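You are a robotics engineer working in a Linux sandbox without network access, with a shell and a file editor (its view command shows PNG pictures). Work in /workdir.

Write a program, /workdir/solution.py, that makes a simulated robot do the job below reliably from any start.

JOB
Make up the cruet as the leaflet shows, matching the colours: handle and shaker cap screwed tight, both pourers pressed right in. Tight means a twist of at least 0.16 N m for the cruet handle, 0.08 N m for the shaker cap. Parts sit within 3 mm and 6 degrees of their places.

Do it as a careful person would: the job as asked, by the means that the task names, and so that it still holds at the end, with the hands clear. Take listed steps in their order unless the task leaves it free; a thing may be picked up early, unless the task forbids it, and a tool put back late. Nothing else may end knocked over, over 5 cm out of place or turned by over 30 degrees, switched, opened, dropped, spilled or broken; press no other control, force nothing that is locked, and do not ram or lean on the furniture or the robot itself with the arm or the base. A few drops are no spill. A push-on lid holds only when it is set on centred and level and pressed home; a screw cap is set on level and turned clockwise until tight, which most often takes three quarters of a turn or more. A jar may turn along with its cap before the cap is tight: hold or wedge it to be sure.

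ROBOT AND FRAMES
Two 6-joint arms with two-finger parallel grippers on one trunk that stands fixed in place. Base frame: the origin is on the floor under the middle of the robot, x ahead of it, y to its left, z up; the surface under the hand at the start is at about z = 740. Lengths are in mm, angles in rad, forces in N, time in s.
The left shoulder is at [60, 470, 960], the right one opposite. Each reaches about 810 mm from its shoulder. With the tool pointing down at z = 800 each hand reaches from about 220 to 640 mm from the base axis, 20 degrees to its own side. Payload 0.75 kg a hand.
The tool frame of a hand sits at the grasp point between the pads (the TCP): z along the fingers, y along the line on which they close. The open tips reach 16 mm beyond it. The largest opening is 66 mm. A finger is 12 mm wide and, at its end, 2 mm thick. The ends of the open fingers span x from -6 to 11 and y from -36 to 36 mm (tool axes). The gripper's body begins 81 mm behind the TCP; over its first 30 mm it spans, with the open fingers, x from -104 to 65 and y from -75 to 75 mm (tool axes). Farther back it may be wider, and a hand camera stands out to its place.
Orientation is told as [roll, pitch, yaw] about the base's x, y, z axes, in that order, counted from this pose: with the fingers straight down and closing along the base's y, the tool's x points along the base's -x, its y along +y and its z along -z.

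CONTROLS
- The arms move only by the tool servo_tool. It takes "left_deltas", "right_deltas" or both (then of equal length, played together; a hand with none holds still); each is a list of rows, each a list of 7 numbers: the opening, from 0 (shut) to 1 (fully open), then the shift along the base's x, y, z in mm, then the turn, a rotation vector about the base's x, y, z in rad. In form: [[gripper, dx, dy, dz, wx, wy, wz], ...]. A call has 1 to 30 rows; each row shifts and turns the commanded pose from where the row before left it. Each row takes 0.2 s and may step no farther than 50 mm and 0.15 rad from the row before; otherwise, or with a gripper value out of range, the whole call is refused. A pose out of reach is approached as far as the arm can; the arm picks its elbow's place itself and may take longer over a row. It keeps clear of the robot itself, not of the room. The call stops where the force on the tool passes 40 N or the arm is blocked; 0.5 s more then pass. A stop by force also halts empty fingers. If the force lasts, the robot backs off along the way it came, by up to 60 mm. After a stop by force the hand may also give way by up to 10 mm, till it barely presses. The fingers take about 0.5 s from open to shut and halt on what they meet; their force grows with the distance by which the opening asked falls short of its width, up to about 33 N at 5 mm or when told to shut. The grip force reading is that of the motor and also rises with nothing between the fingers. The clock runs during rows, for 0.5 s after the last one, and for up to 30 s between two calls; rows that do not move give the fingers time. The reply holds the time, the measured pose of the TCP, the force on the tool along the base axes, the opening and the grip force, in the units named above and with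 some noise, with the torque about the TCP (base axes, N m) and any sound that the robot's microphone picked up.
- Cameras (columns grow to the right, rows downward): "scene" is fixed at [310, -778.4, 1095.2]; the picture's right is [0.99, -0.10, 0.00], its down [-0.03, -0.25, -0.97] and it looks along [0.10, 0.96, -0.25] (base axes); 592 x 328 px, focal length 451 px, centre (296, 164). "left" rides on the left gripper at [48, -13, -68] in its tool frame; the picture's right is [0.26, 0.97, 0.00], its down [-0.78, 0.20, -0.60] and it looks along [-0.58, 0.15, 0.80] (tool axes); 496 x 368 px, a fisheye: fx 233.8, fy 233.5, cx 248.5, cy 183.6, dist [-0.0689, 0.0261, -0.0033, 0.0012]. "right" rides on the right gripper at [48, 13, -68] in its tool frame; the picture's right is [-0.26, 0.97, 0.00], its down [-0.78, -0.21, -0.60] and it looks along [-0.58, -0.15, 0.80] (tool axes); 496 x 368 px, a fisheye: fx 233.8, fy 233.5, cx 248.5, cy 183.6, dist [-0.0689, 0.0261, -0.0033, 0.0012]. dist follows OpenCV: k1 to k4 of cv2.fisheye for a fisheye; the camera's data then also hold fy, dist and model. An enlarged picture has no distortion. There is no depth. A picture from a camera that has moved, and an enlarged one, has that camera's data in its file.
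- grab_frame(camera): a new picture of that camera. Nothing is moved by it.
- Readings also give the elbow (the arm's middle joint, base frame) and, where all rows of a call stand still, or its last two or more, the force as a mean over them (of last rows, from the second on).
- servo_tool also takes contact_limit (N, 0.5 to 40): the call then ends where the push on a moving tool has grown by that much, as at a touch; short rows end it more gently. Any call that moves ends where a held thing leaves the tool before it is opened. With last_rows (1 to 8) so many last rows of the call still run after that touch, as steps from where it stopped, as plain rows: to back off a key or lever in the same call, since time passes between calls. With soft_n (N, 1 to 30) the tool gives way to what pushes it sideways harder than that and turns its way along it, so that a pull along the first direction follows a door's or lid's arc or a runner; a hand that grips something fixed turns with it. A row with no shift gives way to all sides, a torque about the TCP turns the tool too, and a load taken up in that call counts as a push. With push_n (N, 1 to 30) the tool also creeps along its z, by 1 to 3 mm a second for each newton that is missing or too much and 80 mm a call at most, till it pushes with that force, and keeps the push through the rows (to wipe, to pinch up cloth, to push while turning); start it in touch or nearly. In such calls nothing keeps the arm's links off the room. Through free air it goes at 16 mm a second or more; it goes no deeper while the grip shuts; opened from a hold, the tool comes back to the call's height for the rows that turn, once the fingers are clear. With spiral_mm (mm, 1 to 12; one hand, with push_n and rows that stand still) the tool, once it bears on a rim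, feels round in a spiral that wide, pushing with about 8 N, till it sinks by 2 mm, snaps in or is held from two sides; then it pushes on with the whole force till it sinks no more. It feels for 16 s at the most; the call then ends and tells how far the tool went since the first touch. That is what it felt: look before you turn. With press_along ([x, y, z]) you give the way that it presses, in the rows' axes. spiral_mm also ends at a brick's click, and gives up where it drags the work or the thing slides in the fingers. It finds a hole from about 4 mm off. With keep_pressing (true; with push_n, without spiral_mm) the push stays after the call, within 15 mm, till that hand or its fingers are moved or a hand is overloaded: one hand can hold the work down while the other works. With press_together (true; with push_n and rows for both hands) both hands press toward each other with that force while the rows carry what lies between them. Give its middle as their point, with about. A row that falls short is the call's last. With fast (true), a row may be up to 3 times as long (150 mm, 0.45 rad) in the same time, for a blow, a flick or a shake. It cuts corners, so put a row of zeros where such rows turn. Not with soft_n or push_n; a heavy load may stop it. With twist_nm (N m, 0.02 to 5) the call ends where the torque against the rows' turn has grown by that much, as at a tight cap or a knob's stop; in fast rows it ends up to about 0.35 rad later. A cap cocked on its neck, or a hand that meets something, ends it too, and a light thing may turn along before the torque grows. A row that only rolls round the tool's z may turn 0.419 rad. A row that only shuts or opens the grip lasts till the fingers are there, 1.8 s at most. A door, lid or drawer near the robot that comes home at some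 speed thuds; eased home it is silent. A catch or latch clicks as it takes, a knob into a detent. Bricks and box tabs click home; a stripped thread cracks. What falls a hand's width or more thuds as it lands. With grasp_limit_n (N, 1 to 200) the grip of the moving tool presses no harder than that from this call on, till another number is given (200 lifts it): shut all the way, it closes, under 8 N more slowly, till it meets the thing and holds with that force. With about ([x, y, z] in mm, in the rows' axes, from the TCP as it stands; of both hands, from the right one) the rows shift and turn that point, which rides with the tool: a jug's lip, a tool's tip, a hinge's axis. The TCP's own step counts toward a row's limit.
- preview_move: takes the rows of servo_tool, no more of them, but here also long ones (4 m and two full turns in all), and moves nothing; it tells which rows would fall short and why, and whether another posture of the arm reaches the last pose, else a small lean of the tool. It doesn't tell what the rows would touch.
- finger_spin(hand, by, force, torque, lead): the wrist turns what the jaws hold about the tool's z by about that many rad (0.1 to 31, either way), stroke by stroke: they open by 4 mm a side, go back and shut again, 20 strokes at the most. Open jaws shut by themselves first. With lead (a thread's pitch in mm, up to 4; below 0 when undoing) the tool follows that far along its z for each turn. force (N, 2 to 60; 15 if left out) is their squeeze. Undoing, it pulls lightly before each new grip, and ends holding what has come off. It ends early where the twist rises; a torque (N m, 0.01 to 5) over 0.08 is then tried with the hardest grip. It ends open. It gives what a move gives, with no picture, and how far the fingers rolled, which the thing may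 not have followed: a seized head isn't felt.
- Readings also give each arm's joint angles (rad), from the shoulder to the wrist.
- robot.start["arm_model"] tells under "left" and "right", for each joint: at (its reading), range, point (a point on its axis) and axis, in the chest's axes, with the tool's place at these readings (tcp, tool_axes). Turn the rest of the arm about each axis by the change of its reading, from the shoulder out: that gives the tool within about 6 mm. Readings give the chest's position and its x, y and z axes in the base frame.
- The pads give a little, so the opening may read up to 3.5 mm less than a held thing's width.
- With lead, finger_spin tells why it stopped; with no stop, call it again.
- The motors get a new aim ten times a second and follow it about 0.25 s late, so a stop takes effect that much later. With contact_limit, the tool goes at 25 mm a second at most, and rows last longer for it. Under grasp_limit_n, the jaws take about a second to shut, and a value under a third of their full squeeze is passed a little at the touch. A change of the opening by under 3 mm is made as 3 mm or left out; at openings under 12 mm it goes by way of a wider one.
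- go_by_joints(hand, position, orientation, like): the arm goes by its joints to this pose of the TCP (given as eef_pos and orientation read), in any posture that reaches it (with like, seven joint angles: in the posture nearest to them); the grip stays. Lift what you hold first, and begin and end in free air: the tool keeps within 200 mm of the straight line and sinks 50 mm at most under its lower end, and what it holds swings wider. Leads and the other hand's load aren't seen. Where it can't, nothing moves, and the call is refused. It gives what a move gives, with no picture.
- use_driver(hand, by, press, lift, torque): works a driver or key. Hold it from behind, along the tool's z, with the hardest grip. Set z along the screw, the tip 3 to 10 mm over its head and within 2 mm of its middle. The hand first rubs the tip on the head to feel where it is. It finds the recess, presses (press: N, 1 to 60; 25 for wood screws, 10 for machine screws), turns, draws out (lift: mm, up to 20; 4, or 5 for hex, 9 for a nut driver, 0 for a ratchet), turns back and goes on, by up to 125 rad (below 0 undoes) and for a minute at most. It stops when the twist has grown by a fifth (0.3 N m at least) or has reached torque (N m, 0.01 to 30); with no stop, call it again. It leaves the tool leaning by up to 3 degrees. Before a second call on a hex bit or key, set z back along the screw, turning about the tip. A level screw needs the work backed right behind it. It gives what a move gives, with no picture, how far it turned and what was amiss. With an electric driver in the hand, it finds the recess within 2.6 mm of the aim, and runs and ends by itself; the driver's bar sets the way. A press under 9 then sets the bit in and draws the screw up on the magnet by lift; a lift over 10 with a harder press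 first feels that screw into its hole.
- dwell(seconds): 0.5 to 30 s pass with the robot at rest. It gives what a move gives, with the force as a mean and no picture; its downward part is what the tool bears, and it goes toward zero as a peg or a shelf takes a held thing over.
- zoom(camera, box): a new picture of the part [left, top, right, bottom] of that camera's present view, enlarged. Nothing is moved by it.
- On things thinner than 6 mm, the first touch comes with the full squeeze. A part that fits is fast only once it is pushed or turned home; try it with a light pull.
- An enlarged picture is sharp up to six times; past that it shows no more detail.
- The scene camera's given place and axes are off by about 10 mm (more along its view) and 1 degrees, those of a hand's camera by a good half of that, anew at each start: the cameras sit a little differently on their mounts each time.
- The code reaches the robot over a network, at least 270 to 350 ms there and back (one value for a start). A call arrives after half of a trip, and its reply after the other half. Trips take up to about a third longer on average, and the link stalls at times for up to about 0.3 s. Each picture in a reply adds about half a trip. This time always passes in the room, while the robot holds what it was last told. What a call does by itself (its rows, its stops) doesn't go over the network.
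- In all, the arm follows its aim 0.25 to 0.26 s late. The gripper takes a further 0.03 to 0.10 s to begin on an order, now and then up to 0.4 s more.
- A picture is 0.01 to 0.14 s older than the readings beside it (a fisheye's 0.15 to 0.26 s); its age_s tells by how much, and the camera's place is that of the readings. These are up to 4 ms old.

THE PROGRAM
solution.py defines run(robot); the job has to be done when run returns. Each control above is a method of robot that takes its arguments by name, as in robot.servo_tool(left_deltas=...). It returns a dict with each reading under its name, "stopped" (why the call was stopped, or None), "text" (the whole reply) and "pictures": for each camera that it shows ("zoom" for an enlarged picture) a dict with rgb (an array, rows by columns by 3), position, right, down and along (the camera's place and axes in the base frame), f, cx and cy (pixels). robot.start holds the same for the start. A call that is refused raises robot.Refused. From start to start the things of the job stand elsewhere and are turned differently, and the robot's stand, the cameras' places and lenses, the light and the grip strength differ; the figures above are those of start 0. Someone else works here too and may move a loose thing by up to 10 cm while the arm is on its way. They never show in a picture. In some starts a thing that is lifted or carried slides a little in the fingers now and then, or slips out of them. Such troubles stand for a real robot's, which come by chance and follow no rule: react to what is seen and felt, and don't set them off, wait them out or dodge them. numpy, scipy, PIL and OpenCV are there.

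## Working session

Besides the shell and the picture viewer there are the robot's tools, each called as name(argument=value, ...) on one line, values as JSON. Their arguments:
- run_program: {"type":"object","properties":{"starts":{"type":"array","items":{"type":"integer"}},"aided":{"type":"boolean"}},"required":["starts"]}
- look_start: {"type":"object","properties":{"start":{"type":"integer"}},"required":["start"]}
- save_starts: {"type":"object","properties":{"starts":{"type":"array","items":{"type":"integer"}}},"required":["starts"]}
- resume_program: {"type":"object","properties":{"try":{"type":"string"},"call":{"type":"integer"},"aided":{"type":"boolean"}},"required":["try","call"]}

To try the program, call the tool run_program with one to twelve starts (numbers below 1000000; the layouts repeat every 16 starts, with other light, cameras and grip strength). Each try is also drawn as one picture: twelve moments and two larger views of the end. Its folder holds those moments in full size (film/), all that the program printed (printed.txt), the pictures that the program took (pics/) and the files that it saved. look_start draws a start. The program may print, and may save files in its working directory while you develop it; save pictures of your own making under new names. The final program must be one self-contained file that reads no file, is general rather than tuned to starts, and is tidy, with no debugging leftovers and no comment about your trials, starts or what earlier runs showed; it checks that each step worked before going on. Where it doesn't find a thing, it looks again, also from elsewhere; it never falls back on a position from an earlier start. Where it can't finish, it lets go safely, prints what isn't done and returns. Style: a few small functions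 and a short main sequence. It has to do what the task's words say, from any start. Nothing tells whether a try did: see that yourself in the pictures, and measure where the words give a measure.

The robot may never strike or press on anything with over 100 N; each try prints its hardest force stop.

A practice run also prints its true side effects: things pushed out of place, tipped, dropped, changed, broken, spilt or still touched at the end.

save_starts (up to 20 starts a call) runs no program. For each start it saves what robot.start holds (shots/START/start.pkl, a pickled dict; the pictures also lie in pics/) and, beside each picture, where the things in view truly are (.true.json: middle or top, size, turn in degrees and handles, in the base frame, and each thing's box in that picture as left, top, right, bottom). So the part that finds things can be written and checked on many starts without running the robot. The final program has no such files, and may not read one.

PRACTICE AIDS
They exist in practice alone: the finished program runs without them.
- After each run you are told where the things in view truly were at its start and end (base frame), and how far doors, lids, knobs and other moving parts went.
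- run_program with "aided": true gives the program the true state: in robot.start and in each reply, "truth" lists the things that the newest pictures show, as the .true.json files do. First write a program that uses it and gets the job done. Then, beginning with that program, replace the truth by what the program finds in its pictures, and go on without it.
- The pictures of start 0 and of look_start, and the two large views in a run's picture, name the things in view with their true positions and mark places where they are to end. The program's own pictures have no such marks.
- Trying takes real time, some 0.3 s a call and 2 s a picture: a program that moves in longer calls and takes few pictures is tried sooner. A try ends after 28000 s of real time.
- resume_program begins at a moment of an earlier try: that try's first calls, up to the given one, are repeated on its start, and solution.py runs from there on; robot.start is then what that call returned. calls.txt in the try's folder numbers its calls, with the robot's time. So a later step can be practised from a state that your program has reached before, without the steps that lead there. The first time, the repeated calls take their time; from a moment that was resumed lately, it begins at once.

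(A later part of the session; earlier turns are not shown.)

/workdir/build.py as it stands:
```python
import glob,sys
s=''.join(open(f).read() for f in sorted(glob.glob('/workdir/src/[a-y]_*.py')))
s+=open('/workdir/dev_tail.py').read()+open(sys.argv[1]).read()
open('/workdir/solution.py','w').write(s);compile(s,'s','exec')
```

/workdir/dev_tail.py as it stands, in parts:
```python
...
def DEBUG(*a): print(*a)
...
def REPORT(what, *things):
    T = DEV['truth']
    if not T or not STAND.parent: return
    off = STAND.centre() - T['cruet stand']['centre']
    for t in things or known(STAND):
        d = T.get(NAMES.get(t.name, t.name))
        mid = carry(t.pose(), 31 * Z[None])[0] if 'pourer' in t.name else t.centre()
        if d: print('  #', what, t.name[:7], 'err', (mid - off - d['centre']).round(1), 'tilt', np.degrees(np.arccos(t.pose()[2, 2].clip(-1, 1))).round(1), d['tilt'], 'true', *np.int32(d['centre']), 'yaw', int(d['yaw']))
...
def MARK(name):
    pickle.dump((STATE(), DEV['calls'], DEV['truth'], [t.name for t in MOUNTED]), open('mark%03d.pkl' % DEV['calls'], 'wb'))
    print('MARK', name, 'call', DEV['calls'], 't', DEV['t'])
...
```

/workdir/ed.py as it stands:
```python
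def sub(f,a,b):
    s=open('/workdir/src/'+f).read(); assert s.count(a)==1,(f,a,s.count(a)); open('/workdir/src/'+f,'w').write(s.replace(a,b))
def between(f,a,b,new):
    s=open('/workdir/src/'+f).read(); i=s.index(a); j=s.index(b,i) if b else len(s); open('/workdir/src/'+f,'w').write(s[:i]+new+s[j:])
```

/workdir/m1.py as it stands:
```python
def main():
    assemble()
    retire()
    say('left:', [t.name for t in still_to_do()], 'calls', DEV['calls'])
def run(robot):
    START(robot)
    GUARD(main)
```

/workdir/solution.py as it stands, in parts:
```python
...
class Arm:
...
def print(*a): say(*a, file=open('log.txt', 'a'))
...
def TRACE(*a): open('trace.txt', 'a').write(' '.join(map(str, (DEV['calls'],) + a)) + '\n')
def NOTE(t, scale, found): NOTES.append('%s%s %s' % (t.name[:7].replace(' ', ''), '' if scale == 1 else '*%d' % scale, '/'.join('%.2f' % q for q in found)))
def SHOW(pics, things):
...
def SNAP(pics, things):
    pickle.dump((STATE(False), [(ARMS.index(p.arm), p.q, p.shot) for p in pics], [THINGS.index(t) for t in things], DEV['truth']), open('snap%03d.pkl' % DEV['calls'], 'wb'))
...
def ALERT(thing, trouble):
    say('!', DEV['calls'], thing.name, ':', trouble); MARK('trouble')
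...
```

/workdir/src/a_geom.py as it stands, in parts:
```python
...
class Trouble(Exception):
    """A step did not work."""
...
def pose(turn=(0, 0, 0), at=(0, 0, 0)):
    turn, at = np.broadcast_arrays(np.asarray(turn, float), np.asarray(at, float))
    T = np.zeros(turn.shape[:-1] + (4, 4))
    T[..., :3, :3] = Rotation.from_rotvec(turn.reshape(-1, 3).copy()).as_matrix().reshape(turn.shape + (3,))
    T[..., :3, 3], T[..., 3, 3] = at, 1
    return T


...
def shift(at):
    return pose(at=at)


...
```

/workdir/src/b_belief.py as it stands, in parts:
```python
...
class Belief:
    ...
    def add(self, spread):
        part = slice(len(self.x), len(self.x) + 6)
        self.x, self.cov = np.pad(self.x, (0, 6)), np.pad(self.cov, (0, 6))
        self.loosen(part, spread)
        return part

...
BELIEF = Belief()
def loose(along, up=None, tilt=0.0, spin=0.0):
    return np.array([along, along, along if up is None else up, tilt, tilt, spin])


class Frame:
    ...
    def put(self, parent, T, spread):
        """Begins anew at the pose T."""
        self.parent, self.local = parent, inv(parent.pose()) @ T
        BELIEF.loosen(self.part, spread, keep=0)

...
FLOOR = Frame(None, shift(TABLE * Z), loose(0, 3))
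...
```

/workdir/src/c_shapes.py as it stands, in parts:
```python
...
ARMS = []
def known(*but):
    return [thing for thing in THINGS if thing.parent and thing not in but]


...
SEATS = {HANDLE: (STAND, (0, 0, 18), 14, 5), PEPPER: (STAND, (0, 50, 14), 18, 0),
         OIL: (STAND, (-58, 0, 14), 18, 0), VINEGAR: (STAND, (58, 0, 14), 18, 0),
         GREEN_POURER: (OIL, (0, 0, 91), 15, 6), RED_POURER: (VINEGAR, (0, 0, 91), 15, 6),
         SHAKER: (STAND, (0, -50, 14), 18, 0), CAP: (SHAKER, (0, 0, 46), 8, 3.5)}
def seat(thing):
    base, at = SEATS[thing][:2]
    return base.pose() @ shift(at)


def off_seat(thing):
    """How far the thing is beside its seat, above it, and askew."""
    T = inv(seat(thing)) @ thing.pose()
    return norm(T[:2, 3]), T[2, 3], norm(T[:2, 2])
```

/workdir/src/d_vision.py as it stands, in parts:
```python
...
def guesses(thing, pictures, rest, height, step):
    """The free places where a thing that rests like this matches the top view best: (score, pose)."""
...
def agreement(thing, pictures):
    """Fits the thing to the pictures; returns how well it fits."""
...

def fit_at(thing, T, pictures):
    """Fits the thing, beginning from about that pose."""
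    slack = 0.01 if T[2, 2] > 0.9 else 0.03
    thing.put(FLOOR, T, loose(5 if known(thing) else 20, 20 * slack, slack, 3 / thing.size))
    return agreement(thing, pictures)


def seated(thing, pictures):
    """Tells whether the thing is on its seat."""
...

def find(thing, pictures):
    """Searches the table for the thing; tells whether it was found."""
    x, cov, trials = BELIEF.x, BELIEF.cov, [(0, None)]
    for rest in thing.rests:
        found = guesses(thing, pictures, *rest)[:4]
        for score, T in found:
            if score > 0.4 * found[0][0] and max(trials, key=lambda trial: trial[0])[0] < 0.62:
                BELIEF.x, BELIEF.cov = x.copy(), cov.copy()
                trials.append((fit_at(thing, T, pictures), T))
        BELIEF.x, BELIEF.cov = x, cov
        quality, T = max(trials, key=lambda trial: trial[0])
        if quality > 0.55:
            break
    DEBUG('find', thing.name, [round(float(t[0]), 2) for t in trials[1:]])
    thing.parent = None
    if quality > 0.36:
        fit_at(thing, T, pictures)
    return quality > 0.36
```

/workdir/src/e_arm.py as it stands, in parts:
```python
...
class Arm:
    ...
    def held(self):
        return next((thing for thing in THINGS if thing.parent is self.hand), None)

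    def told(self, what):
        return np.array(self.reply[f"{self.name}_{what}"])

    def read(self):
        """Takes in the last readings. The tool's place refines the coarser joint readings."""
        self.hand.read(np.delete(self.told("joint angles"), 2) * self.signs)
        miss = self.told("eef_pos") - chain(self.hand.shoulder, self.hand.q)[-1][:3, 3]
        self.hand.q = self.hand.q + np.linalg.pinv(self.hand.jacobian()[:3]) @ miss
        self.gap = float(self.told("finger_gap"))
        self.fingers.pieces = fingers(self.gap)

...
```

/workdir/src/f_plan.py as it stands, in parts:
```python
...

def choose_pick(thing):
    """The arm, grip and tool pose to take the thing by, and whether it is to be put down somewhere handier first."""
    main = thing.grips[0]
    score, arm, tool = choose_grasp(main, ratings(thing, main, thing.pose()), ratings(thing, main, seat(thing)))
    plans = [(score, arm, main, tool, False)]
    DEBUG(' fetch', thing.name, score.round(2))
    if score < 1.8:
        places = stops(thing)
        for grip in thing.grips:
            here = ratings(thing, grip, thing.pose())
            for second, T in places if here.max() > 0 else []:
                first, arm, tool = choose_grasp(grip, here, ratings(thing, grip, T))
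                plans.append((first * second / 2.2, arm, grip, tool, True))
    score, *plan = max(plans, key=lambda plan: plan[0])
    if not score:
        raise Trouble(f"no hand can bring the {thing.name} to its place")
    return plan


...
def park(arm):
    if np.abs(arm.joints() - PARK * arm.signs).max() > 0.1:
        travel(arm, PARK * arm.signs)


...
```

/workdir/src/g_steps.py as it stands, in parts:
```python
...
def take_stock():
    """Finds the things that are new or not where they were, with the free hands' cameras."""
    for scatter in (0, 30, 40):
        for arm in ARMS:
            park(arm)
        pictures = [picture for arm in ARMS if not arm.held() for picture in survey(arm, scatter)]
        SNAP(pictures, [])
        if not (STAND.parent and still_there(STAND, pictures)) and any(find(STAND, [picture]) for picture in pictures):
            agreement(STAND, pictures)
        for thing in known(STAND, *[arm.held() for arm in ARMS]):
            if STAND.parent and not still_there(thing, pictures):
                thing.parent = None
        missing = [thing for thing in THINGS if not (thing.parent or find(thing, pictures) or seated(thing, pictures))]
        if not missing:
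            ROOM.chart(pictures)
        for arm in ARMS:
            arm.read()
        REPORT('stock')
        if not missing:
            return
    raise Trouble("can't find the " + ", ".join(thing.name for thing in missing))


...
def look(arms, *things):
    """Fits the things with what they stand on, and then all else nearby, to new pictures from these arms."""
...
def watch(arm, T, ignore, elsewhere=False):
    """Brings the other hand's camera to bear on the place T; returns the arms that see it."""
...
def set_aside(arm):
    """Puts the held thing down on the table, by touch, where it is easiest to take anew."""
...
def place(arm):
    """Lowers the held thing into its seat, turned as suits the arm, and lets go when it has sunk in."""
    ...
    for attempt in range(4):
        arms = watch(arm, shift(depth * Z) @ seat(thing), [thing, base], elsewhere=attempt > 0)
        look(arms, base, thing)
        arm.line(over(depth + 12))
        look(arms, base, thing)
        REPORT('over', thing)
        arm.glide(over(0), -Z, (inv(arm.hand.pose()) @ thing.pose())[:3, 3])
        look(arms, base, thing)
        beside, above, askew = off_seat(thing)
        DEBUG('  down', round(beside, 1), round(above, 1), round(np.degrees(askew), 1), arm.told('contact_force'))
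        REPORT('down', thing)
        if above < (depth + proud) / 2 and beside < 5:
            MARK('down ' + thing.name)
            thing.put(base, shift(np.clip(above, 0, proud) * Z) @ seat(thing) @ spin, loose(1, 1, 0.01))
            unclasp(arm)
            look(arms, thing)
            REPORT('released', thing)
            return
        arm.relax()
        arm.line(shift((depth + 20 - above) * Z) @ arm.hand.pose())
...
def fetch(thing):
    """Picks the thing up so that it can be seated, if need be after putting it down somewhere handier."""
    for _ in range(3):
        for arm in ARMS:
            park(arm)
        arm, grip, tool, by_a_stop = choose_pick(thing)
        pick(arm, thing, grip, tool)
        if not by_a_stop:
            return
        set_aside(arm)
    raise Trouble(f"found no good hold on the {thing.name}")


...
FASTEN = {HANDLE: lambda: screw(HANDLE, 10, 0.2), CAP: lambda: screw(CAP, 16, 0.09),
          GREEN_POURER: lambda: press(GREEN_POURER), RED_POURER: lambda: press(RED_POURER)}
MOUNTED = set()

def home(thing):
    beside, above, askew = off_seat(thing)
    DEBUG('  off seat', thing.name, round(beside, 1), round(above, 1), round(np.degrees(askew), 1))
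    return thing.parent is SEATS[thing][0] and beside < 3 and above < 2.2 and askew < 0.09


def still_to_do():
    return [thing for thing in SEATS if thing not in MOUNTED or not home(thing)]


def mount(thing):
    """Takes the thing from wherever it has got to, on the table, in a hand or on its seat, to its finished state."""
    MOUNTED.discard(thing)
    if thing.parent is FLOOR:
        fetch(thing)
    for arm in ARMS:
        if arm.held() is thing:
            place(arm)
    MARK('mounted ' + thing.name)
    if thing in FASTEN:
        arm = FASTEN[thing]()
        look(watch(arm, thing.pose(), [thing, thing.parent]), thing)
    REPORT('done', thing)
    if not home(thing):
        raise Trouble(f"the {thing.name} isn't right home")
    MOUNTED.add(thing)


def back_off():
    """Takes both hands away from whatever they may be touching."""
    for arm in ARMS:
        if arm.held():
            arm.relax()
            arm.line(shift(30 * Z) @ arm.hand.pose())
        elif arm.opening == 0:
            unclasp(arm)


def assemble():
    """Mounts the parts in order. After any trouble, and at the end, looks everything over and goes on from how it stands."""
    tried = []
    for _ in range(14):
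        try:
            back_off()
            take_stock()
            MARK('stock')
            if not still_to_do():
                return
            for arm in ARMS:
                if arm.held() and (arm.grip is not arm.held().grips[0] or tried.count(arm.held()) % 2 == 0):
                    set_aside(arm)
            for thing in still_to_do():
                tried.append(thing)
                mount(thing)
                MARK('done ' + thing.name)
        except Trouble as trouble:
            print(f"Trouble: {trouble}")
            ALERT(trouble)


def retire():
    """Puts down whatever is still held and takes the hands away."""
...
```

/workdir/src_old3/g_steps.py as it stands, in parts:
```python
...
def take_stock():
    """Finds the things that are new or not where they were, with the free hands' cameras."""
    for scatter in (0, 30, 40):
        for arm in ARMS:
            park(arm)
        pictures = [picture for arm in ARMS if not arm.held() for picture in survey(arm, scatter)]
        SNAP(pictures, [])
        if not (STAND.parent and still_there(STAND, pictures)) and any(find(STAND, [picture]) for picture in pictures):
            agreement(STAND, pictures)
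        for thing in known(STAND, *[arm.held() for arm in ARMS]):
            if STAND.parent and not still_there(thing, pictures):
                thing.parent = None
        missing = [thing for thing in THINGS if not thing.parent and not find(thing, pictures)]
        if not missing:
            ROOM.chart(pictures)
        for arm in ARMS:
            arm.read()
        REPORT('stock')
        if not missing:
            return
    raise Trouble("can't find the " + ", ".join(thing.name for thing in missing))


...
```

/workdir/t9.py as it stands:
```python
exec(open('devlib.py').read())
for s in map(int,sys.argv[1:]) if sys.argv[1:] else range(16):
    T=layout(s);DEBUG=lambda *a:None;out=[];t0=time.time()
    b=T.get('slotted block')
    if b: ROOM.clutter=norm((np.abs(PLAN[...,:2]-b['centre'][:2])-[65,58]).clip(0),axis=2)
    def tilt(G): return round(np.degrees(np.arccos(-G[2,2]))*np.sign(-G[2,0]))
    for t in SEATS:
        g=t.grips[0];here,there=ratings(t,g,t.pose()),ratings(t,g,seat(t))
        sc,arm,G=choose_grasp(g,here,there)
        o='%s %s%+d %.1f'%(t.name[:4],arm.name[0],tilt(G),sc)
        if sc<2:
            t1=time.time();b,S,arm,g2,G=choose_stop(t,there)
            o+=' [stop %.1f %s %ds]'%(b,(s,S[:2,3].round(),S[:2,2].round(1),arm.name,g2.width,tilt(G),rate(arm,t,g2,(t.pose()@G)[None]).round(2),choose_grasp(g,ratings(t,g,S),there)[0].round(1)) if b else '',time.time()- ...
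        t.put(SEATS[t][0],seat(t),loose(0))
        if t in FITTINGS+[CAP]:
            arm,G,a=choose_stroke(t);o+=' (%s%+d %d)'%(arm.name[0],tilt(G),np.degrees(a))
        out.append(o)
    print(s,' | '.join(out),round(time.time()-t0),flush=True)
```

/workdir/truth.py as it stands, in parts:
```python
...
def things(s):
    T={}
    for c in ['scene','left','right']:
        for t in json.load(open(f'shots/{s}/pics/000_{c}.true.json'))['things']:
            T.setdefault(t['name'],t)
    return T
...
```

```bash
cd /workdir; python3 - <<'E'
from ed import *
between('d_vision.py','def fit_at(',None,'''def find(thing, pictures):
    """Searches for the thing on its seat and all over the table; tells whether it was found."""
    def attempt(parent, T, spread, doubt=0.0):
        thing.put(parent, T, spread)
        trials.append((agreement(thing, pictures) - doubt, BELIEF.x, BELIEF.cov, parent, thing.local))
        BELIEF.x, BELIEF.cov = x.copy(), cov.copy()

    def best():
        return max(trials, key=lambda trial: trial[0])

    x, cov = BELIEF.x.copy(), BELIEF.cov.copy()
    trials = [(0.36, x, cov, None, thing.local)]
    if thing in SEATS and SEATS[thing][0].parent:
        attempt(SEATS[thing][0], shift(SEATS[thing][3] / 2 * Z) @ seat(thing), loose(1, 2.5, 0.01), doubt=0.12)
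    for rest in thing.rests:
        found = guesses(thing, pictures, *rest)[:4] if best()[0] < 0.55 else []
        for score, T in found:
            if score > 0.4 * found[0][0] and best()[0] < 0.62:
                slack = 0.01 if T[2, 2] > 0.9 else 0.03
                attempt(FLOOR, T, loose(5 if known(thing) else 20, 20 * slack, slack, 3 / thing.size))
    DEBUG('find', thing.name, [round(float(t[0]), 2) for t in trials[1:]])
    _, BELIEF.x, BELIEF.cov, thing.parent, thing.local = best()
    return thing.parent is not None
''')
sub('g_steps.py','''if not (thing.parent or find(thing, pictures) or seated(thing, pictures))]''','''if not thing.parent and not find(thing, pictures)]''')
sub('c_shapes.py','''    return norm(T[:2, 3]), T[2, 3], norm(T[:2, 2])
''','''    return norm(T[:2, 3]), T[2, 3], norm(T[:2, 2])


def sunk_in(thing):
    beside, above, askew = off_seat(thing)
    return beside < 5 and abs(above) < sum(SEATS[thing][2:]) / 2 and askew < 0.25


def at_home(thing):
    _, above, askew = off_seat(thing)
    DEBUG('  off seat', thing.name, round(_, 1), round(above, 1), round(np.degrees(askew), 1))
    return sunk_in(thing) and above < 2.7 and askew < 0.1
''')
between('g_steps.py','def home(thing):','def back_off','''def still_to_do():
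    return [thing for thing in SEATS if thing not in MOUNTED or not at_home(thing)]


def mount(thing):
    """Takes the thing from wherever it has got to, on the table, in a hand or on its seat, to its finished state."""
    MOUNTED.discard(thing)
    if not any(arm.held() for arm in ARMS) and not sunk_in(thing):
        fetch(thing)
    for arm in ARMS:
        if arm.held():
            place(arm)
    MARK('mounted ' + thing.name)
    if thing in FASTEN:
        arm = FASTEN[thing]()
        look(watch(arm, thing.pose(), [thing, thing.parent]), thing)
    REPORT('done', thing)
    if not at_home(thing):
        raise Trouble(f"the {thing.name} isn't right home")
    MOUNTED.add(thing)


''')
sub('g_steps.py','''        beside, above, askew = off_seat(thing)
        DEBUG('  down', round(beside, 1), round(above, 1), round(np.degrees(askew), 1), arm.told('contact_force'))
        REPORT('down', thing)
        if above < (depth + proud) / 2 and beside < 5:''','''        _, above, _ = off_seat(thing)
        DEBUG('  down', np.round(off_seat(thing) * np.array([1, 1, 57]), 1), arm.told('contact_force'))
        REPORT('down', thing)
        if sunk_in(thing):''')
sub('g_steps.py','''            if not still_to_do():
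                return
            for arm in ARMS:
                if arm.held() and (arm.grip is not arm.held().grips[0] or tried.count(arm.held()) % 2 == 0):
                    set_aside(arm)
            for thing in still_to_do():
''','''            things = still_to_do()
            if not things:
                return
            for arm in ARMS:
                if arm.held() and (arm.grip is not things[0].grips[0] or tried.count(things[0]) % 2 == 0):
                    set_aside(arm)
            for thing in things:
''')
s=open('t9.py').read()
a=s.index("        g=t.grips[0]");b=s.index("        t.put(SEATS")
s=s[:a]+"""        t1=time.time();arm,g,G,stop=choose_pick(t)
        o='%s %s%+d'%(t.name[:4],arm.name[0],tilt(G))+(' [stop w%d %ds]'%(g.width,time.time()-t1) if stop else '')
"""+s[b:]
open('t9.py','w').write(s)
E
cat t12.py; (python3 t12.py 2>&1 | tail -30 | cut -c1-220) & (python3 t9.py 0 2 12 | cut -c1-250); wait
```

```text
exec(open('devlib.py').read())
for s in (16,17,18,19,20,21,22,23):
    pics,truth=load(f'008_start{s}');DEBUG=lambda *a:None
    for a in ARMS:
        P=[p for p in pics if p.arm is a]
        Picture(a,dict(P[0].shot,rgb=np.mean([p.shot['rgb'] for p in P],0))).fit(a.fingers)
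    assert any(find(STAND,[p]) for p in pics)
    agreement(STAND,pics)
    ok=[find(t,pics) for t in THINGS[1:]]
    off=STAND.centre()-true_centre(truth,STAND)
    print(s,off.round(1),[(round(float(norm((carry(t.pose(),31*Z[None])[0] if 'pourer' in t.name else t.centre())-off-true_centre(truth,t))),1),round(float(agreement(t,pics)),2)) if o else None for t,o in zip(THINGS[1:],ok)],flush=True)
0 hand l+40 (l+25 119) | pepp r-60 | oil  l+0 | vine r+10 | gree l-60 (l+0 80) | red  r-105 [stop w14 26s] (r+25 110) | salt l-20 | shak l+15 (l+25 80) 35
2 hand l+25 (l+0 270) | pepp r+30 | oil  l+0 | vine r+0 | gree l-90 (l+20 140) | red  r-35 (r+25 160) | salt l-20 | shak l+15 (l+25 80) 11
12 hand r-30 (l+5 170) | pepp l+40 | oil  l-10 | vine r-15 | gree l+105 [stop w14 30s] (l+15 119) | red  r-75 (l+35 40) | salt l+20 [stop w36 25s] | shak r+30 (r+25 80) 66
16 [-0.7  3.  -4.5] [(2.0, 0.92), (2.0, 0.71), (5.1, 0.73), (2.6, 0.7), (2.3, 0.83), (6.0, 0.69), (5.6, 0.77), (4.0, 0.58), (5.6, 0.43)]
17 [-3.9  1.8 -4.4] [(0.9, 0.91), (2.3, 0.73), (3.3, 0.76), (1.9, 0.75), (1.1, 0.8), (4.4, 0.72), (4.2, 0.8), (3.1, 0.66), (2.7, 0.66)]
18 [ 0.4  0.4 -3.7] [(1.8, 0.89), (2.4, 0.68), (0.9, 0.7), (2.7, 0.67), (2.4, 0.84), (2.3, 0.65), (4.0, 0.8), (2.7, 0.62), (3.6, 0.66)]
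19 [ 4.8  0.4 -3.5] [(1.1, 0.9), (0.9, 0.69), (2.2, 0.66), (1.8, 0.66), (1.5, 0.77), (2.5, 0.64), (3.2, 0.81), (2.5, 0.59), (2.5, 0.47)]
20 [-0.  -1.7 -5.5] [(1.9, 0.9), (1.7, 0.67), (2.4, 0.58), (1.1, 0.58), (1.2, 0.74), (1.5, 0.62), (2.3, 0.58), (3.6, 0.58), (2.6, 0.56)]
21 [-0.   3.3 -4.9] [(2.6, 0.92), (4.2, 0.7), (3.6, 0.73), (4.1, 0.66), (3.1, 0.85), (6.2, 0.71), (4.4, 0.78), (4.9, 0.66), (5.1, 0.68)]
22 [-8.  1. -5.] [(1.4, 0.89), (2.2, 0.71), (3.2, 0.69), (2.2, 0.71), (0.9, 0.83), (2.4, 0.69), (4.7, 0.81), (5.0, 0.6), (2.9, 0.63)]
23 [-3.7  0.2 -7.5] [(1.9, 0.91), (2.3, 0.67), (2.8, 0.69), (1.8, 0.71), (1.2, 0.82), (2.3, 0.63), (4.3, 0.78), (2.0, 0.64), (3.7, 0.52)]
```

```bash
cd /workdir; python3 - <<'E'
from ed import *
sub('f_plan.py','''def choose_pick(thing):
    """The arm, grip and tool pose to take the thing by, and whether it is to be put down somewhere handier first."""''','''def choose_pick(thing, enough):
    """The arm, grip and tool pose to take the thing by, and whether it is to be put down somewhere handier first."""''')
sub('f_plan.py','    if score < 1.8:\n','    if score < enough:\n')
sub('g_steps.py','''    for _ in range(3):
        for arm in ARMS:
            park(arm)
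        arm, grip, tool, by_a_stop = choose_pick(thing)''','''    for enough in (1.8, 0.1, 0.1):
        for arm in ARMS:
            park(arm)
        arm, grip, tool, by_a_stop = choose_pick(thing, enough)''')
E
sed -i 's/choose_pick(t)/choose_pick(t,1.8)/' t9.py
cat > src/z_run.py <<'E'


def run(robot):
    ARMS[:] = [Arm(robot, "left", 1), Arm(robot, "right", -1)]
    assemble()
    retire()
    undone = still_to_do()
    print("Not done: " + ", ".join(thing.name for thing in undone) if undone else "The cruet is made up.")
E
cat > final.py <<'E'
import glob,re
s=''.join(open(f).read() for f in sorted(glob.glob('/workdir/src/[a-z]_*.py')))
s=re.sub(r'(?m)^ *(DEBUG|TRACE|NOTE|REPORT|SHOW|SNAP|MARK|ALERT)\(.*\n','',s)
open('/workdir/solution.py','w').write(s);compile(s,'s','exec');print(len(s.split('\n')),'lines')
E
python3 final.py; python3 build.py m1.py; python3 -m pyflakes solution.py 2>&1 | head
```

```text
1415 lines
python3.13: No module named pyflakes
```

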